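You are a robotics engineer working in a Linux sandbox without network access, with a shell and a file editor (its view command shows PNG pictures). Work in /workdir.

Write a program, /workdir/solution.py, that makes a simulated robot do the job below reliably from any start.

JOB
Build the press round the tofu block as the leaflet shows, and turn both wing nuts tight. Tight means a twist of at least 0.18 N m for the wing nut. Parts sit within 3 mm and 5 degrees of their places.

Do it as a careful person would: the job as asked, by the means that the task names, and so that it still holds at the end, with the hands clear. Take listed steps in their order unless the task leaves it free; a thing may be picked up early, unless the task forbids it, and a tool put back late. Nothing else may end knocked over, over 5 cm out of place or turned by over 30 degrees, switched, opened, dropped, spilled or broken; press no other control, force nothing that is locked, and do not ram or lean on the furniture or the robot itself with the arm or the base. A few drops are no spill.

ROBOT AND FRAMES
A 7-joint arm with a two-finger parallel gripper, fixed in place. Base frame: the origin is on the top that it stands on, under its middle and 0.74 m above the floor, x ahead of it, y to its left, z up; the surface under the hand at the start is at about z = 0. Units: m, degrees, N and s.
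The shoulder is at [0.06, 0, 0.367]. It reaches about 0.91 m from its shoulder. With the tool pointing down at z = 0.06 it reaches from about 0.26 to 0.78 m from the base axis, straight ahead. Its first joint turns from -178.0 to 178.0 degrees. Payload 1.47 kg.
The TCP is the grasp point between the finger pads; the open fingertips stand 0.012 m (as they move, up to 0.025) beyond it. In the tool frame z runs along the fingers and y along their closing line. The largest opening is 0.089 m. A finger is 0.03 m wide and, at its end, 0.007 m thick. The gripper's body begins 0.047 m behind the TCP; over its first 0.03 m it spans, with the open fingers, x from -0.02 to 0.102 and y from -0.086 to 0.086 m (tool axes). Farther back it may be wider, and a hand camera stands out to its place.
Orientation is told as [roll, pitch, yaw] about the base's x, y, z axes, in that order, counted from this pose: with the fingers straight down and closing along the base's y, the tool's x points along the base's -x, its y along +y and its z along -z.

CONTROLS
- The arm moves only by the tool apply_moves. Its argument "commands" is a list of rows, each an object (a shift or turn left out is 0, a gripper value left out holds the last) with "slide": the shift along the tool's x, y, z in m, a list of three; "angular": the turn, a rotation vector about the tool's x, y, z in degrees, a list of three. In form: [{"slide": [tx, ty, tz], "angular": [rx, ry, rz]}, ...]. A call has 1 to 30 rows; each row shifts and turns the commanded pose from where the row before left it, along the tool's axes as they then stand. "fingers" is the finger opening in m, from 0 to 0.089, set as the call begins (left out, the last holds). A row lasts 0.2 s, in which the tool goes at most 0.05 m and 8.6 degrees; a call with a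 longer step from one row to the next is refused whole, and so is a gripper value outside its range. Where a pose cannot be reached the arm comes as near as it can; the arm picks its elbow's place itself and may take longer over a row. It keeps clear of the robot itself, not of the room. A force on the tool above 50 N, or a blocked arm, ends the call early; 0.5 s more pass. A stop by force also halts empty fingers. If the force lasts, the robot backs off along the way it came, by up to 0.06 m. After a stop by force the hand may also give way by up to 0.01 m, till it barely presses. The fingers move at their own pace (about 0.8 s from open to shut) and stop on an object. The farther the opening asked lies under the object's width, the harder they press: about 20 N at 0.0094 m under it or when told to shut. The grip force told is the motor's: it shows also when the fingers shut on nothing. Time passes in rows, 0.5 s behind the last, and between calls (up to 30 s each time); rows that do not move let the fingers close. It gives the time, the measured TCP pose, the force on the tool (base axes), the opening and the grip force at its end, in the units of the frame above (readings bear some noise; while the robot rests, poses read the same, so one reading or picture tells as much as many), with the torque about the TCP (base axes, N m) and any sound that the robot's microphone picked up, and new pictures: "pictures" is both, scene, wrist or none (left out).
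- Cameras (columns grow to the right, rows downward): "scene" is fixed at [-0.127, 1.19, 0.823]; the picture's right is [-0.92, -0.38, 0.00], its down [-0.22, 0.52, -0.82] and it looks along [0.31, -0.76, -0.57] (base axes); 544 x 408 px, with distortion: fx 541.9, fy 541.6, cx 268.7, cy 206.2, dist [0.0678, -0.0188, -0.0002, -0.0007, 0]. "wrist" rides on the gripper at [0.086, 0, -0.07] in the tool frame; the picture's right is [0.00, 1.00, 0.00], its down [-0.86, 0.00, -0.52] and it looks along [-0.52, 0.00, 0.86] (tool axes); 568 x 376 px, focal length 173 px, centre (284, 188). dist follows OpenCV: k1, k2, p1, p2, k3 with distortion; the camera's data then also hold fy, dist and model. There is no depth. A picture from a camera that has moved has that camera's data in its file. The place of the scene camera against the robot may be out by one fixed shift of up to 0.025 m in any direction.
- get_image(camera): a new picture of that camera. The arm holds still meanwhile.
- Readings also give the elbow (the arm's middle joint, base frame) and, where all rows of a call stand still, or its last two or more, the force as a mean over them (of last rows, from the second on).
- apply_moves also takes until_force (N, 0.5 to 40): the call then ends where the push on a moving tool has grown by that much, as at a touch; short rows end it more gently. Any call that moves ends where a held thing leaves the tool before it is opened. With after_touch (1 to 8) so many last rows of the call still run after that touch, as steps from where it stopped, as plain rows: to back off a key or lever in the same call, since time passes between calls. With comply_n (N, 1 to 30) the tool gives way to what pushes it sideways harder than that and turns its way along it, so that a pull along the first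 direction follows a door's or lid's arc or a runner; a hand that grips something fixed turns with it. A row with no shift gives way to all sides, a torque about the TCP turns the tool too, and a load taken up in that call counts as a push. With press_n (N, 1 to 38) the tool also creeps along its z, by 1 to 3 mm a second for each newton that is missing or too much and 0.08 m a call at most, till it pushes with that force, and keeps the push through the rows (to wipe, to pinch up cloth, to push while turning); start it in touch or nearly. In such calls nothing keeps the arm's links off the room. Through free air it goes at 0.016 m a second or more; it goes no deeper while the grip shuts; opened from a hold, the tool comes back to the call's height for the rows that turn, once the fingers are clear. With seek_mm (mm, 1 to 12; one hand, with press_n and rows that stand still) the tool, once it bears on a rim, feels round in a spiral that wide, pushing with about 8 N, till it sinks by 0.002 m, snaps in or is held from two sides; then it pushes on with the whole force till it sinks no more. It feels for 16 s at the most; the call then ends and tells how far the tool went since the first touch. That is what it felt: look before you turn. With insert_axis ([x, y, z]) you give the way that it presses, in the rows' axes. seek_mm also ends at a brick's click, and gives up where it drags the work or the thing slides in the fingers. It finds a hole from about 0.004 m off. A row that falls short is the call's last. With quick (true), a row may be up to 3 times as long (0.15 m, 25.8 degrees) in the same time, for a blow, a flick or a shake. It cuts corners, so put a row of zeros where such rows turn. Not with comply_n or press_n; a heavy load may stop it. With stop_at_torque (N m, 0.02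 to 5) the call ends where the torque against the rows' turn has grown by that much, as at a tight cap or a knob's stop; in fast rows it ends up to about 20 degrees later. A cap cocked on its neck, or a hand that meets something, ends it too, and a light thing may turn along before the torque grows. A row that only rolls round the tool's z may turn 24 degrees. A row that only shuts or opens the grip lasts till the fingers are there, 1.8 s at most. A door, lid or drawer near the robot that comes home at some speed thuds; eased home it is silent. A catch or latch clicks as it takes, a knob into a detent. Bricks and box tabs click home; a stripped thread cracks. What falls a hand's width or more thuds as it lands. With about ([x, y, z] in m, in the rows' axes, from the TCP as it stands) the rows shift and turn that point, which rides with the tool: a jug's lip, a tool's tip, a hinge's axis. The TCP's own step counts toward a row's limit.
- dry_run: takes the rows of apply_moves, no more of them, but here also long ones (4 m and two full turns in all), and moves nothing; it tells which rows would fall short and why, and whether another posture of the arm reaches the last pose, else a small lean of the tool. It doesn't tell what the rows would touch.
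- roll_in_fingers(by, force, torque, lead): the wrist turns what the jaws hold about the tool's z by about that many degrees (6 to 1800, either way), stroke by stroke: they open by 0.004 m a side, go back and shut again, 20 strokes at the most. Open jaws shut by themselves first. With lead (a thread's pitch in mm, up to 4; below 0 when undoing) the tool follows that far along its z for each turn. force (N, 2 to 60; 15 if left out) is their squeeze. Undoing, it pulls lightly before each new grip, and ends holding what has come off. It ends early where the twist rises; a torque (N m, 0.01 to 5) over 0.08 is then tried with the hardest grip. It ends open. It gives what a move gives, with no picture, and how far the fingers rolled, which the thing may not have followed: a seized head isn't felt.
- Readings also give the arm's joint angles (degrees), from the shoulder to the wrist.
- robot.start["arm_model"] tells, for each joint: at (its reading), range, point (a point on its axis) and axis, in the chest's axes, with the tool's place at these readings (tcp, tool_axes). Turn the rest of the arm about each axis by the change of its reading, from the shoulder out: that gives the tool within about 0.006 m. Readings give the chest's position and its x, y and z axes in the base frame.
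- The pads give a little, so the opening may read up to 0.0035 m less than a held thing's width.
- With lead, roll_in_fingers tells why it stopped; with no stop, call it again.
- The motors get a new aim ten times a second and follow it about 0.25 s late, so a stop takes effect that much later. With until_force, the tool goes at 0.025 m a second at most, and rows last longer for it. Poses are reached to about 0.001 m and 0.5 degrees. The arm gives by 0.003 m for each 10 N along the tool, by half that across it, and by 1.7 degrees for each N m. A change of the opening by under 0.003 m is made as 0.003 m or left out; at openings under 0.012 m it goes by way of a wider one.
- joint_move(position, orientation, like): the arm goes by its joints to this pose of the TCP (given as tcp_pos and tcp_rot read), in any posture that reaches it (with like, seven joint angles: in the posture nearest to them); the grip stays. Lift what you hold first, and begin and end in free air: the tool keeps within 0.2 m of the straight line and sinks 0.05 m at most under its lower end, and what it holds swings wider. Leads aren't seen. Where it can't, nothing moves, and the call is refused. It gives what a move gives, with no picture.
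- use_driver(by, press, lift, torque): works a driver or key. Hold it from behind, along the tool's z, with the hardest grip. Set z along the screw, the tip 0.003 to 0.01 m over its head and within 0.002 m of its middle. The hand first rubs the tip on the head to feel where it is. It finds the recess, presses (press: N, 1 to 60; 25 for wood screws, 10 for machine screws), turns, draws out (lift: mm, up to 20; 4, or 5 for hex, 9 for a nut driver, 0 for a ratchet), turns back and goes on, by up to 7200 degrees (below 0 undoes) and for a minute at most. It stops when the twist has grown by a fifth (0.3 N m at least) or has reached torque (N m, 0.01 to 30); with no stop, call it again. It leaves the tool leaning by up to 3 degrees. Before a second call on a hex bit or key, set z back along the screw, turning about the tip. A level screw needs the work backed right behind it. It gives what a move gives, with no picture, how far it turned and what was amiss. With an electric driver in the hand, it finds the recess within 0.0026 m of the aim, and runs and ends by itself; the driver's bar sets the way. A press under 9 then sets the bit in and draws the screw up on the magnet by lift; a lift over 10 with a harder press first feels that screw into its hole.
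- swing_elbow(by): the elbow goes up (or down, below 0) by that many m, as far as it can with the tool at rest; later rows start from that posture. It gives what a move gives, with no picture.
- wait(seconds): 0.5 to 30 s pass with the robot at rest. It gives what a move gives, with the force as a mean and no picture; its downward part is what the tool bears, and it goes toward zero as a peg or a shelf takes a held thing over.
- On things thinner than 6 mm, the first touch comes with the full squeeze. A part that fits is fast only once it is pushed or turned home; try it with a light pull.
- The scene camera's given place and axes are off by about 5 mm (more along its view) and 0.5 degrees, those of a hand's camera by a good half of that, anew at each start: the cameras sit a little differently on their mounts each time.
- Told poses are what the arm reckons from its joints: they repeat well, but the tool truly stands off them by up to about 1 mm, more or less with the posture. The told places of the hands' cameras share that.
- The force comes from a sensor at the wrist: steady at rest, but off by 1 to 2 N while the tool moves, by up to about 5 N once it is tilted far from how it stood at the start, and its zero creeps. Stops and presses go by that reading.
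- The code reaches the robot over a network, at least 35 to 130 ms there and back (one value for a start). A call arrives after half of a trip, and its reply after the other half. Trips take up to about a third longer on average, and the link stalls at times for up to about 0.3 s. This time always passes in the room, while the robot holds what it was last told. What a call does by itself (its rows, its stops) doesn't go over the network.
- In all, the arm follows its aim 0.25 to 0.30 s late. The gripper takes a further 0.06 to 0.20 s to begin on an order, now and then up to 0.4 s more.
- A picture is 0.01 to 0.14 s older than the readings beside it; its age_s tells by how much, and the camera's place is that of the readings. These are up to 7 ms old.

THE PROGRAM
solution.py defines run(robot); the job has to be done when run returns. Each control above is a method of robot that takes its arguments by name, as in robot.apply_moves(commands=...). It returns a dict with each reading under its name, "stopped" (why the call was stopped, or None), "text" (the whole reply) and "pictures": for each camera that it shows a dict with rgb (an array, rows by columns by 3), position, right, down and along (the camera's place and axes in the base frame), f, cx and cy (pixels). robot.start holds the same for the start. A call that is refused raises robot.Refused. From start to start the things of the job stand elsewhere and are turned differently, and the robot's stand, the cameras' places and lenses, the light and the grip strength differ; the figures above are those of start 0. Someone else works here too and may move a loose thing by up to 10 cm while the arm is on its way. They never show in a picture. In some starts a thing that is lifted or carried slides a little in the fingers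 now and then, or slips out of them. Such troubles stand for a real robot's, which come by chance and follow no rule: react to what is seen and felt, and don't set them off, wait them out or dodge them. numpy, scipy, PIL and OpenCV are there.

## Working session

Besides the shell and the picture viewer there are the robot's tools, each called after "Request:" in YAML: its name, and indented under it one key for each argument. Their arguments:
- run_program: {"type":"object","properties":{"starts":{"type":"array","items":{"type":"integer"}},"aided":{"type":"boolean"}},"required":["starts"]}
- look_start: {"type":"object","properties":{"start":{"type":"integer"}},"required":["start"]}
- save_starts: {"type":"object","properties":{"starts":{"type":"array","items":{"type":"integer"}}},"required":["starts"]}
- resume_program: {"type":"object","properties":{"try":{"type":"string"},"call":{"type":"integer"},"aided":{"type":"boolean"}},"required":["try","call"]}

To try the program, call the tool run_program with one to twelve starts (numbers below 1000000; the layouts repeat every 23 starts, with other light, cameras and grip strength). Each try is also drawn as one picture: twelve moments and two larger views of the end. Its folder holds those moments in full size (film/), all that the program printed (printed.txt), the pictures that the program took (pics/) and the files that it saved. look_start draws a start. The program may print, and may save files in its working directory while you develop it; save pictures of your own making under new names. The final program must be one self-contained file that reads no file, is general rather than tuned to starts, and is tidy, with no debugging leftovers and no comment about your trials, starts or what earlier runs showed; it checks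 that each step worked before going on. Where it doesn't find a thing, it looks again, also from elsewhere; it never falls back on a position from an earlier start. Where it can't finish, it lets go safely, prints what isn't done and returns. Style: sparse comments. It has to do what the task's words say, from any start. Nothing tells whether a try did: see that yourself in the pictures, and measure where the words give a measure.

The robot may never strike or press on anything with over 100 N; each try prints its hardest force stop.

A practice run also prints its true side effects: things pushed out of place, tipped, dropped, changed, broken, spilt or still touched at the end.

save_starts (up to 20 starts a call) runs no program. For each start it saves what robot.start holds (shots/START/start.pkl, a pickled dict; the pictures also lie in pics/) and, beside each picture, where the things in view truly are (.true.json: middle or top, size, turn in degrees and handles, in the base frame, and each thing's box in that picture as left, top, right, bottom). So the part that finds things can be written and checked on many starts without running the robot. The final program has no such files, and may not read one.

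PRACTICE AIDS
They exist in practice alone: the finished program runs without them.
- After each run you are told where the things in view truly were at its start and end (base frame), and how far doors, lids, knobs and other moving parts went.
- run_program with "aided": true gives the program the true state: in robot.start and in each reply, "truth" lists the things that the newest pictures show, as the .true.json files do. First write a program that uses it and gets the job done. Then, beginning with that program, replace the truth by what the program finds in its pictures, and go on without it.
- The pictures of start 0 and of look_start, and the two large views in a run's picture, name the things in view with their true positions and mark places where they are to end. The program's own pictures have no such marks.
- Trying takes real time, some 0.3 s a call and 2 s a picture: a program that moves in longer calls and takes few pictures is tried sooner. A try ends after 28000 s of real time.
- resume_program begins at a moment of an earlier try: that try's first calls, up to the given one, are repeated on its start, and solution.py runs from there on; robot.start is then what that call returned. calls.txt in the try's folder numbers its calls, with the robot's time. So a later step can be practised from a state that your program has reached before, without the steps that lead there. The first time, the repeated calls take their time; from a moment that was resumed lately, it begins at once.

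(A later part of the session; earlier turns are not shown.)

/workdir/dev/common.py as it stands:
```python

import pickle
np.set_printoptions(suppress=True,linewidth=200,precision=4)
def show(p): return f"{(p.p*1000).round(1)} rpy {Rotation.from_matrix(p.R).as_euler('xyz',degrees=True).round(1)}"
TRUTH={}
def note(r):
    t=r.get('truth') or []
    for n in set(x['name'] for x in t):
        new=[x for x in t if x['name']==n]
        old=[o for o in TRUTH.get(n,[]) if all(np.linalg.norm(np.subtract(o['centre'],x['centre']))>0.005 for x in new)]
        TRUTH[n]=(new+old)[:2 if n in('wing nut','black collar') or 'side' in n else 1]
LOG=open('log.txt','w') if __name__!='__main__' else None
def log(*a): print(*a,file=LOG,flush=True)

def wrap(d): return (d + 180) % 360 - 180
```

```bash
cd /workdir; ls; md5sum solution.py tmp/solution_final_085.py; cat mk.sh ed.sh; wc -l src/*.py
```

```text
dev
ed.sh
mk.sh
pics
runs
shots
solution.py
src
start0
tmp
e5f66bc006135b7608348ddc88faea00  solution.py
e5f66bc006135b7608348ddc88faea00  tmp/solution_final_085.py
#!/bin/bash
cd /workdir; if [ $# -eq 0 ]; then cat src/*.py > solution.py; else cat src/*.py dev/common.py "$@" > solution.py; fi; python3 -c "exec(open('solution.py').read())"
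#!/bin/bash
cd /workdir; cat > tmp/ed.py; PYTHONPATH=dev python3 -c "from sub import *; exec(open('tmp/ed.py').read())"
   154 src/a_geom.py
   155 src/b_parts.py
   223 src/c_fit.py
   122 src/c_gind.py
   207 src/d_arm.py
   207 src/e_bench.py
   339 src/f_plan.py
   209 src/g_eyes.py
   398 src/h_build.py
  2014 total
```

```bash
cd /workdir; cat src/d_arm.py
```

```text
# ---------------------------------------------------------------- the arm

SHOULDER = np.array([0.06, 0.0, 0.367])
UPPER_ARM, FOREARM, WRIST = (0.293, 0.0525), (0.3425, 0.0775), (0.2468, 0.076)  # length and offset
TOOL_DOWN = np.diag([-1.0, 1.0, -1.0])
WIDE_OPEN = 0.089


class Failed(Exception):
    """A step didn't work."""


class Lost(Failed):
    """A part isn't where it was thought to be."""


def pointing_down(p, camera_side):
    """The tool at p, fingers down, with its camera toward the given heading."""
    return Pose(p, turn(Z, camera_side + 180) @ TOOL_DOWN)


def around_shoulder(azimuth, radius, z):
    return SHOULDER * [1, 1, 0] + turn(Z, azimuth) @ [radius, 0, z]


def reach_of(p):
    return np.linalg.norm((p - SHOULDER)[:2])


def outward(p):
    return unit((p - SHOULDER) * [1, 1, 0])


def dot(a, b):
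    return (a * b).sum(-1, keepdims=True)


def tool_at(joints):
    links = [0 * X, 0 * X, 0 * X, (UPPER_ARM[1], 0, UPPER_ARM[0]), (-FOREARM[1], 0, FOREARM[0]), 0 * X,
             (-WRIST[1], 0, WRIST[0])]
    pose = Pose(SHOULDER)
    for link, axis, angle in zip(links, itertools.cycle((Z, Y)), joints):
        pose = pose @ Pose(link, turn(axis, angle))
    return pose @ Pose(R=turn(Z, 180))


def postures(tool):
    """The elbow-up joint angles that reach a tool pose, and each one's loads: 0 at ease, 1 at a limit."""
    def angle(a, b, axis):
        return np.arctan2(dot(np.cross(a, b), axis), dot(a, b))

    def link_axis(link, length, offset):
        return unit(link * length + np.cross(elbow_axis, link) * offset)

    roll, branch = (column.reshape(-1, 1) for column in np.meshgrid(np.radians(np.arange(-168, 169, 2)), SIGNS))
    offset, hinge = tool.x * np.cos(roll) - tool.y * np.sin(roll), -tool.y * np.cos(roll) - tool.x * np.sin(roll)
    wrist = tool.p - SHOULDER - WRIST[0] * tool.z - WRIST[1] * offset
    upper, fore, span = np.hypot(*UPPER_ARM), np.hypot(*FOREARM), np.sqrt(dot(wrist, wrist))

    # The elbow lies on a circle round the line to the wrist, where the forearm is square to the wrist's hinge.
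    line, along_line = wrist / span, (upper ** 2 - fore ** 2 + span ** 2) / (2 * span)
    radius, across = np.sqrt(np.abs(upper ** 2 - along_line ** 2)), unit(hinge - line * dot(hinge, line))
    slant = np.arctan2(radius, span - along_line) + np.arctan2(FOREARM[1], FOREARM[0])
    aside = dot(hinge, line) / np.maximum(dot(hinge, across), 1e-9) / np.tan(slant)
    spoke = across * aside + np.cross(line, across) * branch * np.sqrt(np.abs(1 - aside ** 2))
    elbow = line * along_line + spoke * radius

    elbow_axis = unit(np.cross(elbow, wrist))
    upper_axis, fore_axis = link_axis(elbow, UPPER_ARM[0], -UPPER_ARM[1]), link_axis(wrist - elbow, *FOREARM)
    side = unit(np.cross(Z, upper_axis))
    side *= np.where(dot(side, elbow_axis) < 0, -1, 1)
    joints = np.degrees(np.hstack([angle(Y, side, Z), angle(Z, upper_axis, side), angle(side, elbow_axis, upper_axis),
                                   angle(upper_axis, fore_axis, elbow_axis) % (2 * np.pi),
                                   angle(elbow_axis, hinge, fore_axis), angle(fore_axis, tool.z, hinge), roll]))
    swung, flipped = np.abs(elbow_axis[:, 2:]), joints[:, 5:6] < 10
    loads = np.hstack([(joints - [0, 0, 0, 104.5, 0, 42, 0]) / [172, 112, 120, 64, 170, 125, 170],
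                       0.95 * flipped, np.sqrt(swung / 0.7)])
    loads[:, 3:4] += 0.25 * swung * ~flipped  # The robot draws a swung elbow back up, which folds it further.
    elbow_up = dot(elbow_axis, np.cross(Z, wrist))[:, 0] > 0
    usable = elbow_up & (np.abs(np.hstack([aside, along_line / upper, loads[:, :7]])) < 1).all(1)
    return joints[usable], np.abs(loads[usable])


def posture(tool):
    """The easiest joint angles for a tool pose, and their greatest load."""
    joints, loads = postures(tool)
    if not len(joints):
        return None, np.inf
    easiest = (loads ** 8).sum(1).argmin()
    return joints[easiest], loads[easiest].max()


def posture_for(path, now, inertia):
    """The joint angles from which the tool can best go along a path. inertia favours those near the present ones."""
    costs, after = np.zeros(1), None
    for tool in path[::-1]:
        joints, loads = postures(tool)
        if not len(joints):
            raise Failed("a pose is out of reach")
        onward = 0 if after is None else (costs + cdist(joints, after, "sqeuclidean") / 150).min(1)
        costs, after = onward + (loads ** 8).sum(1) + loads[:, 2] ** 2 + loads[:, -1] ** 4, joints
    change = inertia * (((after - now) / 180) ** 2).sum(1) + 0.5 * (after[:, 5] * now[5] < 0)
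    return after[np.argmin(costs / len(path) + change)]


def joint_routes(start, goal):
    """Ways between two postures, as lists of postures: the straight one, then ones that draw the arm in."""
    def drawn_in(share, shoulder):
        q = start + (goal - start) * share
        plumb = np.degrees(np.arctan(np.tan(np.radians(30 - shoulder)) * np.cos(np.radians(q[4]))))
        return np.array([q[0], shoulder, q[2], 150, q[4], plumb, q[6]])

    stations = [(0.5,), (0, 1), (0, 0.5, 1), (0, 0.25, 0.5, 0.75, 1)]
    return [[start, goal]] + [[start, *(drawn_in(share, shoulder) for share in shares), goal]
                              for shares in stations for shoulder in (-10, -22, -35)]


def between(a, b, share):
    return Pose(a.p + (b.p - a.p) * share, a.R @ cv2.Rodrigues(cv2.Rodrigues(a.R.T @ b.R)[0] * share)[0])


def steps(a, b, stride=0.045, twist=8.0):
    n = int(max(a.distance(b) / stride, a.angle(b) / twist)) + 1
    return [between(a, b, (i + 1) / n) for i in range(n)]


class Arm:
    """The robot's controls in the base frame. aim is the commanded pose, pose the measured one."""

    def __init__(self, robot):
        self.robot = robot
        self._read(robot.start)
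        self.aim = self.pose

    def _read(self, reply):
        self.reply = reply
        turned = Rotation.from_euler("xyz", reply["tcp_rot"], degrees=True).as_matrix()
        self.pose = Pose(reply["tcp_pos"], turned @ TOOL_DOWN)
        self.joints, self.opening = np.array(reply["joint angles"]), reply["gripper_width"]
        self.force, self.torque = np.array(reply["ft_force"]), np.array(reply["ft_torque"])
        self.squeeze, self.stopped = reply["gripper_force"], reply["stopped"]

    def _rows(self, path):
        """The rows for a path, rounded as the robot does it, and the pose at which they end."""
        rows, end = [], self.aim
        for pose in path:
            move = end.inv() @ pose
            slide, angular = move.p.round(4), Rotation.from_matrix(move.R).as_rotvec(degrees=True).round(1)
            rows.append({"slide": slide.tolist(), "angular": angular.tolist()})
            end = end @ Pose(slide, turn(angular, np.linalg.norm(angular)))
        return rows, end

    def follow(self, path, **options):
        """Runs through the poses, one row each. Tells whether the tool got to the last."""
        for part in (path[i:i + 30] for i in range(0, len(path), 30)):
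            rows, end = self._rows(part)
            try:
                self._read(self.robot.apply_moves(commands=rows, **options))
            except self.robot.Refused as reason:
                raise Failed(f"the robot refused a move ({reason})") from reason
            if self.stopped or self.pose.distance(end) > 5 * MM or self.pose.angle(end) > 3:
                passed = [self.pose]
                if "row's line" in str(self.stopped):
                    passed = [p for a, b in zip([self.aim] + part, part) for p in steps(a, b, 0.2 * MM, 0.2)]
                self.aim = min(passed, key=lambda p: p.distance(self.pose) + MM * p.angle(self.pose))
                return False
            self.aim = end
        return True

    def line(self, goal, stride=0.045, **options):
        return self.follow(steps(self.aim, goal, stride), **options)

    def move(self, goal, stride=0.045, **options):
        if not self.line(goal, stride, **options):
            raise Failed(f"the hand didn't get there ({self.stopped or 'out of reach'})")

    def shift(self, by, stride=0.045, **options):
        return self.line(self.aim.shifted(by), stride, **options)

    def rest(self, rows=2, **options):
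        return self.follow([self.aim] * rows, **options)

    def press_down(self, force, **options):
        self.rest(press_n=force, insert_axis=(-self.aim.R[2]).tolist(), **options)
        self.aim = self.pose

    def grip(self, opening):
        self.rest(1, fingers=float(np.clip(opening, 0, WIDE_OPEN)))

    def swing_to(self, joints, splits=3):
        """Goes straight to a posture by the joints, in shorter legs where the robot refuses a long one.

        Tells whether the robot found a way."""
        goal = tool_at(joints)
        angles = Rotation.from_matrix(goal.R @ TOOL_DOWN).as_euler("xyz", degrees=True)
        try:
            self._read(self.robot.joint_move(position=goal.p.tolist(), orientation=angles.tolist(),
                                             like=joints.tolist()))
        except self.robot.Refused:
            return splits > 0 and all(self.swing_to(q, splits - 1) for q in ((self.joints + joints) / 2, joints))
        self.aim = goal
        if self.stopped or self.pose.distance(goal) > 5 * MM:
            self.aim = self.pose
            raise Failed(f"the arm stopped on its way ({self.stopped})")
        return True
```

```bash
cd /workdir; sed -n 1,420p src/h_build.py
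```

```text
# ---------------------------------------------------------------- building

ENTRY = {TOFU: 8, LONG_SIDE: 8, SHORT_SIDE: 54, LID: 18, BAR: 36, COLLAR: 20, NUT: 8}  # mm over the seat
HOME = {LONG_SIDE: 3.5, SHORT_SIDE: 13}
THREAD_PITCH = 1.25 * MM
THREAD_START, WING_GRIP, CLEAR_OF_WINGS = 149.7 * MM, 4.2 * MM, 54 * MM
TIGHT = 0.3  # N m, with a margin over the 0.18 asked for


class Builder(Scout):
    def __init__(self, robot):
        super().__init__(robot)
        self.held = self.grasp = self.in_hand = None
        self.target, self.mishaps, self.as_planned = self.arm.pose, [], True

    def room(self):
        return Room(self.bench, self.held) if self.held else super().room()

    def outline(self):
        load = [self.in_hand(self.held.kind.surface[::5])] if self.held else []
        return np.vstack([super().outline(), *load])

    def rise(self, level=HIGH):
        super().rise(level)
        if self.held:
            self.check_grip()

    def planner(self, thing):
        return Planner(self.bench, thing, self.mishaps)

    def approach(self, thing, planner):
        """Brings the fingers over a part, looking at it from two heights. Returns the grasp."""
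        arm, views, looks, last = self.arm, [], 0, None

        def bias(tool):
            return last.angle(tool) / 20 + last.distance(tool) / 0.03 if last else 0

        def near_last(tool):
            return tool.angle(last) < 16 and tool.distance(last) < 0.012

        while len(views) < 7:
            plan = planner.first_move(thing.pose, bias)[1]
            if len(views) < 4 or (plan and near_last(thing.pose @ plan.tool)):
                grasp = plan
            if grasp is None:
                raise Lost(f"the {thing.kind.name} can't be gripped where it lies")
            tool = self.target = thing.pose @ grasp.tool
            if looks and not near_last(tool):
                looks = 0
            if looks == 2:
                return grasp
            tips = tool(finger_skin(round(grasp.opening / MM)))[:, 2].min()
            level_with_top, last = tool.shifted(way_out(tool) * (thing.top - tips)), tool
            if looks:
                arm.move(level_with_top.shifted(0.012 * Z), 5 * MM, until_force=6)
            else:
                self.travel(self.aloft(level_with_top), level_with_top, tool)
                arm.move(level_with_top.shifted(0.06 * Z), 0.02, fingers=grasp.opening)
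            views, looks = views + [self.look()], looks + 1
            self.recognise(thing, views[-3:])
        raise Lost(f"the {thing.kind.name} can't be made out")

    def reach_for(self, thing, grasp):
        """Lowers the fingers to a part. Where they are to end at the floor, they feel for it."""
        arm, tool = self.arm, thing.pose @ grasp.tool
        height = (arm.aim.p - tool.p) @ way_out(tool)
        arm.move(tool.shifted(way_out(tool) * (height - 6 * MM)), 5 * MM, fingers=grasp.opening)
        tips, open_tips = (tool(finger_skin(round(opening / MM))) for opening in (grasp.width, grasp.opening))
        spare = (tips[:, 2] - self.bench.floor(tips, -2 * MM)).min()
        if spare > 2 * MM:
            arm.line(tool, 2 * MM, until_force=4)
        elif arm.line(tool.shifted(MM * Z), 2 * MM, until_force=4):
            arm.shift(-7 * MM * Z, 0.7 * MM, until_force=3)
            arm.shift(Z * (open_tips[:, 2].min() - tips[:, 2].min() + max(spare, 0) - 0.5 * MM))
        if arm.pose.distance(tool) > 3 * MM:
            raise Failed(f"the fingers didn't get down to the {thing.kind.name}")

    def push(self, thing, shove):
        arm, start = self.arm, thing.pose @ shove.tool
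        if shove.drag:
            if arm.line(start.shifted(4 * MM * Z), 2 * MM, until_force=3, fingers=0):
                arm.shift(-0.012 * Z, 0.7 * MM, until_force=3)
            arm.shift(shove.stroke, 4 * MM, press_n=4)
            arm.aim = arm.pose
        else:
            self.reach_for(thing, shove)
            arm.shift(shove.stroke, 3 * MM, until_force=5)
            arm.shift(-8 * MM * unit(shove.stroke), 3 * MM, until_force=5)
        thing.pose = thing.pose.shifted(arm.pose.p - start.p)
        self.mishaps.append(start)
        self.recover(thing)

    def take(self, thing, grasp):
        arm, kind = self.arm, thing.kind
        if kind is TOFU:
            self.squeeze_gently(grasp)
        else:
            arm.grip(grasp.width - 0.014)
        if arm.opening > grasp.width + 5 * MM:
            arm.grip(grasp.opening)
            raise Failed(f"the fingers didn't shut on the {kind.name}")
        if arm.opening < 2 * MM:
            raise Lost(f"the fingers shut on no {kind.name}")
        self.held, self.in_hand = thing, arm.pose.inv() @ thing.pose
        self.grasp, self.as_planned = grasp, kind is TOFU or arm.opening > grasp.width - 5 * MM
        if not arm.shift(0.016 * Z, 4 * MM, until_force=15) and arm.force[2] < -10:
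            self.release()
            raise Failed(f"the {kind.name} doesn't come up")
        self.inspect_grip(self.look())

    def squeeze_gently(self, grasp):
        """The fingers may chatter on the soft block and shake it loose. Grips anew till its weight hangs calmly."""
        arm, tool = self.arm, self.arm.aim
        loose, snug = min(grasp.width + MM, WIDE_OPEN), grasp.width - max(7.6 * MM, grasp.width / 8)
        raised = tool.shifted((fingertip(snug) - fingertip(loose) + 0.3 * MM) * Z)
        for _ in range(8):
            arm.rest(6, fingers=loose)
            unloaded = arm.force[2]
            arm.follow([raised] * 6, fingers=snug)
            squeeze = arm.squeeze if arm.shift(4 * MM * Z) else 0
            if squeeze > 1.5 and arm.rest(3) and abs(arm.squeeze - squeeze) < 1.5 and unloaded - arm.force[2] > 0.8:
                return
            arm.grip(grasp.opening)
            arm.line(tool, 2 * MM, until_force=4)
        raise Lost("the tofu doesn't come up")

    def holding(self):
        if self.held and self.arm.squeeze <= 1:
            self.arm.rest(3)  # On a soft thing the reading can dip for a moment.
        return bool(self.held) and self.arm.squeeze > 1 and self.arm.opening > 2 * MM

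    def check_grip(self):
        if not self.holding():
            raise Lost(f"the {self.held.kind.name} isn't in the fingers")

    def inspect_grip(self, view):
        """Finds how the held part sits between the pads."""
        thing, tool = self.held, self.arm.pose
        self.check_grip()
        thing.pose = tool @ self.in_hand
        pose, score = fit_in_hand(*thing, view)
        if score > SURE and thing.kind is not TOFU:
            thing.pose, self.in_hand = pose, tool.inv() @ pose
        return score

    def present_grasp(self):
        width, direct = self.arm.opening, self.grasp.direct and self.as_planned
        return Grasp(self.in_hand.inv(), width / MM, (self.grasp.opening - width) / MM, 0, direct)

    def release(self):
        self.held.pose, self.held = self.arm.pose @ self.in_hand, None
        self.arm.grip(self.grasp.opening)

    def withdraw(self):
        self.arm.shift(0.035 * way_out(self.arm.aim), 0.01)

    def let_go(self):
        self.release()
        self.withdraw()

    def put_down(self):
        """Leaves the held part on the bench, so that it can be taken in a better way."""
        arm, thing = self.arm, self.held
        put, rest = self.planner(thing).stop(self.present_grasp(), arm.pose @ self.in_hand)
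        tool = self.target = put @ self.in_hand.inv()
        self.travel(tool.shifted(0.04 * Z), tool, level=LOW)
        self.inspect_grip(self.look())
        if thing.kind not in RIGHTS_ITSELF:
            arm.move((put @ self.in_hand.inv()).shifted(0.025 * Z))
        self.lower()
        self.let_go()
        thing.pose = rest

    def lower(self):
        pose = self.arm.pose @ self.in_hand
        drop = pose(self.held.kind.corners)[:, 2].min() - self.bench.floor(pose.p)
        if self.arm.shift((4 * MM - drop) * Z, 3 * MM, until_force=4):
            self.arm.shift(-9 * MM * Z, 0.7 * MM, until_force=2.5)

    def aim_at(self, seat, height):
        """The tool's pose that holds the part at a height over its seat."""
        return (self.bench.base.pose @ seat).shifted(height * Z) @ self.in_hand.inv()

    def carry(self, seat):
        kind = self.held.kind
        home = self.target = self.aim_at(seat, 0)
        above = self.aloft(self.aim_at(seat, ENTRY[kind] * MM + 0.03), LOW)
        self.travel(above, *(half_turn(home) if kind is NUT else [home]), inertia=1.5 if kind is TOFU else 0.1,
                    level=LOW)

    def come_close(self, seat):
        if self.arm.aim.angle(self.aim_at(seat, 0)) > 25:
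            self.travel(self.aloft(self.aim_at(seat, 0)), self.aim_at(seat, 0))
        self.arm.move(self.aim_at(seat, 0).at_height(self.arm.aim.p[2] - 0.01), 0.02)
        self.arm.move(self.aim_at(seat, (ENTRY[self.held.kind] + 7) * MM), 5 * MM, until_force=5)

    def line_up(self, seat, least=0.58):
        """Brings the held part to just over the place where it meets the press, looking at both on the way."""
        for step in self.carry, self.come_close:
            step(seat)
            view = self.look()
            self.inspect_grip(view)
            if self.track_base(view, [self.held]) < least:
                self.search_base(self.held.kind, self.in_hand)
                return self.line_up(seat, 0)

    def height_over(self, seat):
        return self.arm.pose.p[2] - self.aim_at(seat, 0).p[2]

    def touch_down(self, seat):
        """Lowers the held part toward its seat till it bears on something."""
        for level, stride in (ENTRY[self.held.kind] - 3, 0.8), (3, 1.5), (-8, 0.8):
            drop = self.height_over(seat) - level * MM
            if drop > 0 and not self.arm.shift(-drop * Z, stride * MM, until_force=3.5):
                break

    def insert(self, seat):
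        """Lowers the held part into its seat, feeling round for the way in where it meets a rim."""
        arm, kind = self.arm, self.held.kind
        arm.move(self.aim_at(seat, max(self.height_over(seat), (ENTRY[kind] + 3) * MM)), 2 * MM)
        for _ in range(5):
            self.touch_down(seat)
            if kind in (TOFU, NUT) or self.height_over(seat) < HOME.get(kind, 8) * MM:
                return
            arm.press_down(6, seek_mm=4)
            if self.height_over(seat) < HOME.get(kind, 8) * MM:
                return
        raise Failed(f"the {kind.name} didn't go in")

    def confirm(self, thing, seat):
        """Checks from the pictures that a part sits in its place."""
        bench, views = self.bench, []
        for side in None, 70, -70:
            views.append(self.look_at(thing.pose.p, side, 0.22) if side else self.look())
            if side:
                self.track_base(views[-1], [thing])
            score, pose = bench.fit_in_seat(thing.kind, seat, views, thing)
            if score > 0.4 and bench.seats_under(Thing(thing.kind, pose)) and pose.p[2] < seat.p[2] + 3.2 * MM:
                thing.pose = pose
                bench.loose.remove(thing)
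                bench.seated.append(thing)
                return score
        raise Failed(f"the {thing.kind.name} doesn't sit right")

    def start_thread(self):
        """Gives the held nut a quarter turn and pulls on it, at spots all round, till the thread has taken it."""
        arm, nut, above = self.arm, self.held, self.arm.aim.shifted(3 * MM * Z)
        for offset in circle(0, 1.7, 0, 6):
            arm.follow(helix(arm.aim, (arm.pose @ self.in_hand).p, 90, 10), press_n=3)
            arm.aim = arm.pose
            came_up = any(arm.shift(3 * MM * Z, 0.3 * MM, until_force=2.5) for _ in ("unload", "pull"))
            self.check_grip()
            if not came_up:
                self.release()
                nut.pose = nut.pose.at_height(THREAD_START)
                return
            arm.move(above.shifted(offset))
            arm.shift(-7 * MM * Z, 0.8 * MM, until_force=3.5)
        raise Failed("the wing nut didn't take the thread")

    def screw_down(self, nut, side):
        """Turns a started nut down its stud by the flats of its wings till it is tight.

        Each half turn begins with the camera toward the heading side."""
        arm, done = self.arm, (side - heading(nut.pose.x) + 20) % 180 - 20
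        start = pointing_down(nut.pose.p + (WING_GRIP + fingertip(0)) * Z, side - done)
        for _ in range(20):
            arm.follow(helix(arm.aim, start.p, -((heading(start.x) - heading(arm.aim.x) + 170) % 360 - 170), 20, 0))
            arm.move(start, 0.01)
            arm.grip(0)
            if arm.opening < MM:
                raise Lost("the wing nut isn't on its stud")
            if arm.opening > 8 * MM:
                start = start.shifted(1.5 * MM * Z)
            elif not arm.follow(helix(start, start.p, 180 - done, 4), stop_at_torque=0.08) and self.tighten():
                nut.pose = Pose(nut.pose.p, turn(Z, heading(arm.pose.x)))
                return arm.grip(CLEAR_OF_WINGS)
            else:
                done = (side - heading(arm.aim.x) + 20) % 180 - 20
                start = pointing_down(arm.aim.p, side - done)
            drag = arm.force
            arm.grip(CLEAR_OF_WINGS)
            start = start.shifted((drag - arm.force) * [1, 1, 0] * 0.07 * MM)
        raise Failed("the wing nut doesn't come tight")

    def tighten(self):
        arm = self.arm
        for _ in range(22):
            arm.follow([arm.aim @ Pose(R=turn(Z, 2))])
            twist = arm.torque[2]
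            arm.rest(1)
            if min(twist, arm.torque[2]) > TIGHT:
                return True
        return False

    def recover(self, thing):
        """Frees the hand after a mishap, and plans where to look for the part."""
        if self.holding():
            return self.put_down()
        last_seen = thing.pose.p
        if self.held:
            self.release()
            slipped = thing.pose.p
            self.trail[:0] = slipped + 0.04 * unit(last_seen - slipped), (slipped + last_seen) / 2, last_seen
            self.plan_search()
        else:
            self.agenda.insert(0, (last_seen, *SEARCHES[0]))
        if thing in self.bench.loose:
            self.bench.loose.remove(thing)
        self.rise()
        self.arm.grip(WIDE_OPEN)

    def awkwardness(self, thing):
        cost, off_base = self.planner(thing).first_move(thing.pose)[0], self.bench.floor(thing.pose.p) < 0.02
        return cost >= LAST_RESORT, off_base, cost + 5 * thing.pose.distance(self.bench.base.pose)

    def finish(self, thing, seat, side):
        if thing.kind is NUT:
            self.screw_down(thing, side)
        self.withdraw()
        self.confirm(thing, seat)

    def attempt(self, thing):
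        """Takes a part to its seat, or else to a place where it can be taken in a better way."""
        planner = self.planner(thing)
        if self.bench.seats_under(thing):
            grasp = upright_grasps(thing.kind)[0]
            seat = planner.best_seat(grasp)[1]
            home = self.target = self.bench.base.pose @ seat @ grasp.tool
            self.travel(self.aloft(home), *half_turn(home) * (thing.kind is NUT))
            self.arm.grip(CLEAR_OF_WINGS)
            return self.finish(thing, seat, heading(home.x))
        grasp = self.approach(thing, planner)
        if isinstance(grasp, Shove):
            return self.push(thing, grasp)
        self.reach_for(thing, grasp)
        self.take(thing, grasp)
        grasp = self.present_grasp()
        cost, seat = planner.best_seat(grasp) if grasp.direct else (np.inf, None)
        if cost == np.inf:
            return self.put_down()
        self.line_up(seat)
        self.insert(seat)
        side = heading(self.arm.aim.x)
        if thing.kind is NUT:
            self.start_thread()
        else:
            self.release()
        self.finish(thing, seat, side)

    def mount_part(self, kind):
        thing, self.trail = None, self.trail if any(map(self.bench.missing, SEATS)) else []
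        self.plan_search()
        for _ in range(25):
            parts = self.find(kind)
            thing = thing if thing in parts else min(parts, key=self.awkwardness)
            for step in self.attempt, self.recover, self.recover:
                try:
                    step(thing)
                    break
                except Failed as trouble:
                    print(f"Trying again: {trouble}.")
                    self.mishaps += [self.target] * (step == self.attempt)
                    self.bench.phantoms += [Thing(*thing)] * (isinstance(trouble, Lost) and not self.held)
            if thing in self.bench.seated:
                return
            if self.held:
                break
        raise Failed(f"the {kind.name} couldn't be fitted")


def helix(tool, axis, angle, step, pitch=THREAD_PITCH):
    """The way of a tool that turns a right-handed nut down an upright axis."""
    angles = np.linspace(0, angle, int(abs(angle) / step) + 2)[1:]
    return [tool.turned(turn(-Z, a), axis).shifted(-pitch * a / 360 * Z) for a in angles]


def half_turn(tool):
    return [tool @ Pose(R=turn(Z, angle)) for angle in (0, 90, 180)]


def run(robot):
    builder = Builder(robot)
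    try:
        builder.survey()
        while builder.bench.parts_left():
            builder.mount_part(builder.bench.parts_left()[0])
        print("The press is built and both wing nuts are tight.")
    except Failed as trouble:
        left = builder.bench.parts_left() if builder.bench else SEATS
        print(f"Stopped: {trouble}. Not done: {', '.join(kind.name for kind in left)}.")
        if builder.holding():
            builder.lower()
            builder.let_go()
    with contextlib.suppress(Failed):
        builder.rise()
```

```bash
cd /workdir; cat src/g_eyes.py; cat src/e_bench.py
```

```text
# ---------------------------------------------------------------- getting about and looking

LOW, HIGH = 0.1, 0.185  # travelling heights: over the loose parts, and over the studs too
SEARCHES = (80, 0.6), (30, 0.5), (130, 0.4)  # rounds: the side to look from, and how sure a sighting has to be
SELF_MARGIN = 0.05  # how far the robot keeps the hand from its stand when it moves by the joints


class Scout:
    """Moves the hand through free air, and keeps the model of the bench up to date from its camera."""

    def __init__(self, robot):
        self.robot, self.arm, self.mount, self.bench = robot, Arm(robot), Pose(), None
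        self.trail, self.agenda = [], []  # where parts were lost, and the looks still to be taken for them

    def room(self):
        return Room(self.bench or Bench(Pose(-X)))

    def look(self):
        picture = self.robot.get_image(camera="wrist")["pictures"]["wrist"]
        u, _, v = np.linalg.svd(np.stack([picture[axis] for axis in ("right", "down", "along")], 1))
        return View(picture, Pose(picture["position"], u @ v) @ self.mount, self.arm.pose, self.arm.opening)

    def hand(self):
        return np.vstack([finger_skin(round(self.arm.opening / MM)), HOUSING])[::3]

    def outline(self):
        """Points all over the hand and its load, in the tool's frame."""
        return self.hand()

    def aloft(self, tool, level=HIGH):
        above = overhead(tool, level - (self.outline() @ tool.R[2]).min())
        return above.shifted(outward(above.p) * max(0, SELF_MARGIN - ROBOT_STAND.distance(above(self.hand())).min()))

    def rise(self, level=HIGH):
        arm = self.arm
        for sidestep in 0, 0, 4 * MM:
            top = self.aloft(arm.aim, level)
            if arm.aim.p[2] > top.p[2] - 5 * MM:
                return
            start = arm.aim.shifted(sidestep * outward(top.p))
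            clear = start.at_height(max(start.p[2], top.p[2] - (level - LOW)))
            if arm.follow(steps(start, clear, 0.02) + steps(clear, self.aloft(start, level), 0.02)):
                return
        raise Failed(f"the hand can't be lifted ({arm.stopped})")

    def risk(self, route):
        """How near a way by the joints takes the hand to things, or how far astray; 0 where it is safe."""
        room, outline = self.room(), self.outline()
        tools = [tool_at(q) for a, b in zip(route, route[1:])
                 for q in np.linspace(a, b, int(np.abs(b - a).max() / 2) + 6)]
        ends, gaps = (tools[0], tools[-1]), [room.gap(tool(outline)) for tool in tools]
        tight = min(gaps[0], gaps[-1]) - min(gaps)
        wide = max(min(tool.p[2] - 0.33, reach_of(tool.p) - 0.5) for tool in tools)
        low = min(tool.p[2] for tool in ends) - 0.015 - min(tool.p[2] for tool in tools)
        tipped = max(tool.z[2] for tool in tools) - max(tool.z[2] for tool in ends) - 0.4
        return 10 * tight + max(wide, 0) + max(low, 0) + max(tipped, 0)

    def travel(self, goal, *then, inertia=0.3, level=HIGH):
        """Goes to a pose over the top of everything, in a posture that also suits the poses that come next."""
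        arm, above = self.arm, self.aloft(goal, level)
        self.rise(level)
        stations = [above, goal, *then]
        path = [above] + [tool for a, b in zip(stations, stations[1:]) for tool in steps(a, b, 0.06, 50)]
        joints = posture_for(path, arm.joints, inertia)
        safe = not self.risk([arm.joints, joints])
        if level < HIGH and not (safe and self.room().gap(above(self.outline())) > 8 * MM):
            return self.travel(goal, *then, inertia=inertia)
        detours = (sorted(joint_routes(arm.joints, joints), key=self.risk)[rank][1:] for rank in range(3))
        if not (safe and arm.swing_to(joints) or any(all(map(arm.swing_to, detour)) for detour in detours)):
            raise Failed("the arm finds no way there")
        if goal.distance(above) > MM:
            arm.move(goal, 0.025)

    def look_at(self, spot, side, height=0.25, aside=0):
        """A view from above a spot, or from beside it, with the camera turned by about side degrees from outward."""
        room, outline, azimuth = self.room(), self.outline(), np.clip(heading(spot - SHOULDER), -125, 90)
        radii, yaws, options = np.arange(0.22, 0.67, 0.04), side + np.arange(-60, 61, 30), []
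        for radius, yaw, offset in itertools.product(radii, yaws, {-aside, aside}):
            camera = around_shoulder(azimuth, radius, height)
            tool = pointing_down(camera + turn(Z, azimuth + yaw) @ [-0.05, offset, 0], azimuth + yaw)
            astray = abs(radius - reach_of(spot)) * 20 + abs(yaw - side) / 90
            cramped = room.gap(tool(outline)) < 0.01
            options.append((room.cost(tool, WIDE_OPEN) + astray + 10 * cramped, tool))
        self.travel(min(options, key=first)[1])
        return self.look()

    def sweep(self, side):
        """Views of the whole table, from an arc round the robot."""
        self.rise()
        self.arm.grip(WIDE_OPEN)
        azimuths, views = range(90, -121, -35), []
        for azimuth in azimuths if heading(self.arm.aim.p - SHOULDER) > -15 else azimuths[::-1]:
            self.travel(pointing_down(around_shoulder(azimuth, 0.36, 0.32), azimuth + side) @ Pose(R=turn(Y, 12)))
            views.append(self.look())
        return views

    def study_base(self, guess, from_afar):
        """Looks at the base from several sides, which also tells how the camera sits on its mount."""
        azimuth, views = heading(guess.p - SHOULDER), []
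        across = azimuth + (heading(guess.y) - azimuth + 90) % 180 - 90
        for side in sorted([azimuth - 100, azimuth + 100], key=lambda s: -abs(s - across)) + [across]:
            self.travel(pointing_down(guess.p + 0.19 * Z, side))
            views.append(self.look())
        base, mount, score = calibrate(*rough_calibration(views), from_afar + views)
        if score > 0.5:
            self.arm.move(self.arm.aim.at_height(0.19).shifted(base.p - guess.p), fingers=0.04)
            self.arm.move(self.arm.aim.at_height(0.11), 0.02)
            base, self.mount, _ = calibrate(base, mount, from_afar + views + [self.look()])
            self.bench = Bench(base)

    def survey(self):
        views = []
        for side in 70, -70:
            views += self.sweep(side)
            for _, guess in itertools.islice(apart([s for view in views for s in base_sightings(view)], 0.05), 2):
                self.study_base(guess, views_of(guess.p, views, 3, 0.1))
                if self.bench:
                    for view in views:
                        view.camera = view.camera @ self.mount
                    return self.survey_boards(views)
        raise Failed("the base of the press wasn't found")

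    def survey_boards(self, views):
        self.bench.find_surroundings(views)
        self.rise()
        self.arm.grip(WIDE_OPEN)
        for kind, pose in self.bench.boards:
            aside = 0.07 * unit(np.cross(Z, pose.p - SHOULDER))
            views += [self.look_at(pose.p + sign * aside, sign * 70) for sign in SIGNS]
            if kind is RACK:
                self.bench.read_rack(pose, views)
        self.bench.take_stock(views, 0.5)
        self.bench.follow_leads(0.4)

    def track_base(self, view, hidden_by=()):
        starts = [self.bench.base.pose @ Pose(8 * MM * way) for way in (0 * X, X, -X, Y, -Y)]
        return self.bench.fit_press(starts, [view], hidden_by)

    def search_base(self, kind, in_hand):
        """Finds the press anew, looking past a held part. From straight above the bar would hide it."""
        bench, base = self.bench, self.bench.base.pose
        for sides in (-80, 80), (-30, 30, 120):
            views = [self.look_at(base.p, side, 0.28, 0.15 * (kind is BAR)) for side in sides]
            guesses = list(itertools.islice(apart(press_sightings(base, bench.riders(), views), 5 * MM, 2), 5))
            for view in views:
                view.clear &= ~view.covered([(kind, view.tool @ in_hand)])
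            if bench.fit_press([base, *map(second, guesses)], views) > SURE:
                return
        raise Failed("the base can't be made out")

    def recognise(self, thing, views):
        """Brings a loose part's pose up to date."""
        kind, bench, others = thing.kind, self.bench, self.bench.things(thing)
        found = [bench.settle(kind, thing.pose, views, others)]
        if kind is NUT:
            found += bench.candidates(kind, kind.rests, views, bench.on_floor(thing.pose.p[None]), 0.02, thing)
        if max(found, key=first)[0] < 0.5:
            found += bench.rummage(kind, views, thing.pose.p, 0.02, thing)
        score, pose = max(found, key=first)
        if score < SURE or fit(kind, pose, views[-1:], others, reaches=(2, 2))[1] < 0.8 * SURE:
            raise Lost(f"the {kind.name} isn't where it was")
        thing.pose = nearest_twin(kind, pose, thing.pose)
        return score

    def look_round(self, spot, side):
        """Checks the loose parts near a spot, and looks there for those that are missing."""
        bench, views = self.bench, [self.look_at(spot, side - 160), self.look_at(spot, side)]
        for thing in [thing for thing in bench.loose if np.linalg.norm((thing.pose.p - spot)[:2]) < 0.15]:
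            score, pose = bench.settle(*thing, views, bench.things(thing))
            if score > 0.4:
                thing.pose = pose
            else:
                bench.loose.remove(thing)
        for kind in filter(bench.missing, SEATS):
            bench.leads[kind] += bench.rummage(kind, views, spot, 0.16)
            if kind is bench.parts_left()[0] and np.linalg.norm((bench.base.pose.p - spot)[:2]) < 0.16:
                seated = [bench.fit_in_seat(kind, seat, views) for seat in bench.free_seats(kind)]
                bench.leads[kind] += [(score + 0.1, pose) for score, pose in seated if score > 0.4]

    def plan_search(self):
        """Starts afresh: where parts were lost, then the press and the boards, then the whole table (None)."""
        bench = self.bench
        places = [(0, Pose(p).at_height(0)) for p in self.trail + [t.pose.p for t in [bench.base] + bench.boards]]
        spots = [pose.p for _, pose in apart(places, 0.07)]
        self.agenda = [(spot, side, sure) for side, sure in SEARCHES for spot in [None, *spots]][1:] + [(None, 0, SURE)]
        bench.leads = {kind: [] for kind in SEATS}

    def find(self, kind):
        """The loose parts of a kind. Those that are missing are searched for."""
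        bench = self.bench
        while self.agenda:
            spot, side, sure = self.agenda[0]
            bench.follow_leads(sure)
            if not bench.missing(kind) or (spot is None and any(thing.kind is kind for thing in bench.loose)):
                break
            self.agenda.pop(0)
            with contextlib.suppress(Failed):
                if spot is None:
                    views = self.sweep(side - 100) + [self.look_at(pose.p, side) for _, pose in bench.boards]
                    bench.take_stock(views, sure)
                else:
                    self.look_round(spot, side)
        bench.follow_leads(0.45)
        parts = [thing for thing in bench.loose if thing.kind is kind]
        if not parts:
            raise Failed(f"the {kind.name} wasn't found")
        return parts


# ---------------------------------------------------------------- what lies where

SURE = 0.3


class Thing:
    def __init__(self, kind, pose):
        self.kind, self.pose = kind, pose

    def __iter__(self):
        return iter((self.kind, self.pose))

    top = property(lambda self: self.pose(self.kind.corners)[:, 2].max())


def clearance(points, things):
    return min(kind.distance(pose.inv()(points)).min() for kind, pose in things)


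class Bench:
    def __init__(self, base):
        self.base = Thing(BASE, base)
        self.boards, self.fixtures, self.loose, self.seated = [], [Thing(ROBOT_STAND, Pose())], [], []
        self.leads = {kind: [] for kind in SEATS}  # scored poses at which missing parts were sighted from afar
        self.phantoms = []  # things that seemed to be there, but weren't from close by

    def things(self, but=None):
        return [t for t in [self.base] + self.fixtures + self.loose + self.seated if t is not but]

    def backdrop(self):
        """The things whose looks may pass for a part."""
        return [Thing(STUDS, self.base.pose)] + [thing for thing in self.fixtures if thing.kind is not HOLDERS]

    def floor(self, points, margin=0.0):
        """The height of the table, board or base plate under the points. margin widens the latter two."""
        level = np.zeros(np.shape(points)[:-1])
        for kind, pose in self.boards + [self.base]:
            size = kind.pieces[0].max(0)
            within = np.all(np.abs(pose.inv()(points))[..., :2] < size[:2] + margin, axis=-1)
            level = np.where(within, size[2], level)
        return level

    def riders(self):
        return [(kind, self.base.pose.inv() @ pose) for kind, pose in self.seated]

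    def fit_press(self, starts, views, hidden_by=()):
        """Follows the press by all its parts, then by the base's own edges. Returns how sure that is."""
        pose, score = best_fit(BASE, starts, views, hidden_by, FLAT, (5, 3, 2, 2), riders=self.riders())
        if score > SURE:
            self.move_base(pose.at_height(0))
            self.move_base(fit(*self.base, views, [*self.seated, *hidden_by], FLAT, (3, 2, 2))[0])
        return score

    def move_base(self, pose):
        for thing, (_, offset) in zip(self.seated, self.riders()):
            thing.pose = pose @ offset
        self.base.pose = pose

    def find_surroundings(self, views):
        def best(kind, found):
            return max((fit(kind, pose, views_of(pose.p, views, 4, 0.15), slack=FLAT, reaches=(12, 9, 6, 4, 3, 2))
                        for _, pose in itertools.islice(apart(found, 0.03, 5), 25)),
                       key=lambda result: result[1], default=(None, 0))

        middle = self.base.pose.p
        for kind in RACK, BOARD:
            pose, score = best(kind, sightings(kind, kind.rests, views, middle, 0.5))
            self.boards += [Thing(kind, pose)] * int(score > SURE)
        facing = [(middle + turn(Z, yaw) @ (0.3 * Y), [(turn(Z, yaw), 1)]) for yaw in range(0, 360, 6)]
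        pose, score = best(LEAFLET, [s for spot, rests in facing
                                     for s in sightings(LEAFLET, rests, views_of(spot, views, 4, 0.15), spot, 0.1)])
        self.fixtures += [Thing(BACKDROP, pose)] * int(score > SURE)

    def read_rack(self, rack, views):
        """Finds which way round the rack lies, and the sides that stand in its holders."""
        ways = []
        for pose in (rack @ Pose(R=turn(Z, yaw)) for yaw in range(0, 360, 90)):
            holders = Thing(HOLDERS, pose)
            sides = [Thing(kind, kind.resting(pose @ seat(*at), at[2] * MM)) for kind, at in RACK_SLOTS]
            fits = [self.settle(*side, views_of(side.pose.p, views), [holders] + [s for s in sides if s is not side])
                    for side in sides]
            seen = [Thing(side.kind, place) for side, (score, place) in zip(sides, fits) if score > SURE]
            ways.append((sum(score for score, _ in fits), holders, seen))
        _, holders, seen = max(ways, key=lambda way: way[0])
        self.fixtures.append(holders)
        self.loose += seen

    def settle(self, kind, pose, views, others):
        """Fits a loose thing to the pictures, lying flat or propped up. Returns how sure that is, and the pose."""
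        def nearest_other(pose):
            return clearance(pose(kind.surface[::5]), [t for t in others if t.kind not in (BACKDROP, ROBOT_STAND)])

        def height(pose):
            points = pose(kind.surface)
            return (points[:, 2] - self.floor(points, -3 * MM)).min()

        if not views:
            return 0.0, pose
        levels = sorted(set(self.floor(pose(kind.corners * 1.15))) | {float(self.floor(pose.p))},
                        key=lambda level: level != self.floor(pose.p))
        slack = TIPPED if kind is NUT and pose.tilt > 45 else FLAT
        pose = right_way_up(kind, pose)
        flat = kind.levelled(pose)
        found, score = best_fit(kind, [kind.resting(flat, level) for level in levels], views, others, slack)
        if len(levels) > 1 or nearest_other(pose) < 0.01 or pose.angle(flat) > 20:
            propped, better = best_fit(kind, [pose, found], views, others, PROPPED, (6, 6, 4, 3, 2, 2))
            for _ in range(2):
                if height(propped) < -MM or nearest_other(propped) > 6 * MM:
                    lowered = views[-1].cast(propped.p[None], propped.p[2] - height(propped))[0]
                    propped, better = fit(kind, Pose(lowered, propped.R), views, others, TIPPED, (3, 2, 2))
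            if better > score + 0.05 and -3 * MM < min(height(propped), max(nearest_other(propped), 0)) < 6 * MM:
                found, score, slack = propped, better, TIPPED
        for axis in (unit(np.cross(Z, found.x)), found.x)[:1 + (kind is not BAR)] if kind.radius > 0.05 else ():
            starts = [found.shifted(step * MM * axis) for step in (0, -7, 7)]
            found, score = best_fit(kind, starts, views, others, slack, (4, 3, 2, 2))
        if kind is BAR:
            found, contrast = by_bores(found, views, others)
            found, score = fit(kind, found, views, others, slack, (3, 2, 2))
        else:
            contrast = colour_contrast(kind, found, views, lookalikes(kind, others), self.backdrop())
        return score * np.sqrt(np.clip(contrast / 0.45, 0, 1)), right_way_up(kind, found)

    def vacant(self, pose, but=None):
        """Whether a pose lies on or near the boards, and outside all known things."""
        middle = pose.p[None]
        return clearance(middle, self.boards + [self.base]) < 0.2 and clearance(middle, self.things(but)) > 2 * MM

    def candidates(self, kind, rests, views, spots, radius, but=None, tries=8):
        """Scored poses for things of a kind near the spots, best first."""
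        others = self.things(but)
        found = [sighting for spot in spots for sighting in
                 sightings(kind, rests, views_of(spot, views), spot, radius, lookalikes(kind, others))]
        likely = (pose for _, pose in apart(found, kind.radius / 2, 25) if self.vacant(pose, but))
        fitted = [self.settle(kind, pose, views_of(pose.p, views), others) for pose in itertools.islice(likely, tries)]
        return [(score, pose) for score, pose in fitted if score > SURE and self.vacant(pose, but)]

    def free_seats(self, kind):
        taken = [self.base.pose.inv() @ thing.pose for thing in self.seated if thing.kind is kind]
        return [seat for seat in SEATS[kind] if all(seat.distance(other) > 0.02 for other in taken)]

    def parts_left(self):
        return [kind for kind in SEATS for _ in self.free_seats(kind)]

    def seats_under(self, thing):
        """The free seat in which a part sits, if any. A nut may be anywhere on its thread."""
        kind, pose = thing.kind, self.base.pose.inv() @ thing.pose
        distance, angle = (2.4 * MM, 2) if kind is TOFU else (4.5 * MM, 4)
        if kind is NUT:
            pose = Pose(pose.p - Z * np.clip(pose.p[2] - SEATS[NUT][0].p[2], 0, 8 * MM), swing(Z, pose.z))
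        return [seat for seat in self.free_seats(kind)
                if seat.distance(pose) < distance and seat.angle(nearest_twin(kind, pose, seat)) < angle]

    def fit_in_seat(self, kind, seat, views, thing=None):
        """How sure it is that a part sits in or near a seat, and its pose."""
        others, starts = self.things(thing), [self.base.pose @ seat]
        if kind is NUT:
            starts = [starts[0] @ Pose(lift * MM * Z, turn(Z, yaw)) for lift in (0, 3, 7) for yaw in range(0, 180, 20)]
        if thing:
            starts += [kind.levelled(thing.pose).at_height(seat.p[2])] + [thing.pose] * (kind is not TOFU)
        pose, score = best_fit(kind, starts, views, others, FLAT if kind is TOFU else SEATED, (5, 3, 2, 2))
        if kind is not BAR:
            contrast = colour_contrast(kind, pose, views, lookalikes(kind, others), self.backdrop())
            score *= np.sqrt(np.clip(contrast / (0.15 if kind is SHORT_SIDE else 0.25), 0, 1))
        return score, pose

    def missing(self, kind):
        return len(SEATS[kind]) - sum(thing.kind is kind for thing in self.loose + self.seated)

    def on_floor(self, points):
        return np.column_stack([points[:, :2], self.floor(points)])

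    def trust(self, kind, pose):
        """A sighting counts less where an earlier one proved false, or where it may be of a known part."""
        return 0.7 ** sum(thing.kind is kind and thing.pose.distance(pose) < near
                          for things, near in ((self.phantoms, 0.015), (self.loose + self.seated, 0.03))
                          for thing in things)

    def follow_leads(self, sure):
        """Takes the missing parts to be at the best of their sightings, as far as these are sure enough."""
        for kind, leads in self.leads.items():
            for score, pose in apart([(score * self.trust(kind, pose), pose) for score, pose in leads], 0.02):
                seated = any((self.base.pose @ seat).distance(pose) < 0.015 for seat in self.free_seats(kind))
                if score > sure and self.missing(kind) and (seated or self.vacant(pose)):
                    self.loose.append(Thing(kind, pose))
                    leads[:] = [lead for lead in leads if lead[1].distance(pose) > 0.02]

    def rummage(self, kind, views, spot, radius, but=None):
        """Scored poses for things of a kind that may lie any way up near a spot, or on top of the press."""
        spots = self.on_floor(level_grid(spot, 0, radius * 0.6, int(radius > 0.06)).reshape(-1, 3))
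        found = self.candidates(kind, kind.rests, views, spots, min(radius, 0.06), but, 14)
        levels = [0.005]
        if self.base.pose.distance(Pose(spot * [1, 1, 0])) < radius + 0.12:
            levels += [BASE_TOP * MM, *{round(thing.top / 0.02) * 0.02 for thing in self.seated}]
        for level in levels:
            found += self.candidates(kind, TUMBLES, views, [np.append(spot[:2], level)], radius, but, 14)
        return found

    def take_stock(self, views, sure):
        """Looks for the parts that aren't accounted for: on the boards first, then farther round them."""
        grid = level_grid(self.base.pose.p, 0, 0.12, 7).reshape(-1, 3)
        distance = np.min([np.linalg.norm(grid - pose.p, axis=1) for _, pose in self.boards + [self.base]], axis=0)
        for spots in self.on_floor(grid[distance < 0.22]), self.on_floor(grid[distance < 0.4]):
            for kind in filter(self.missing, SEATS):
                self.leads[kind] += self.candidates(kind, kind.rests, views, spots, 0.06, tries=14 * self.missing(kind))
            self.follow_leads(sure)
```

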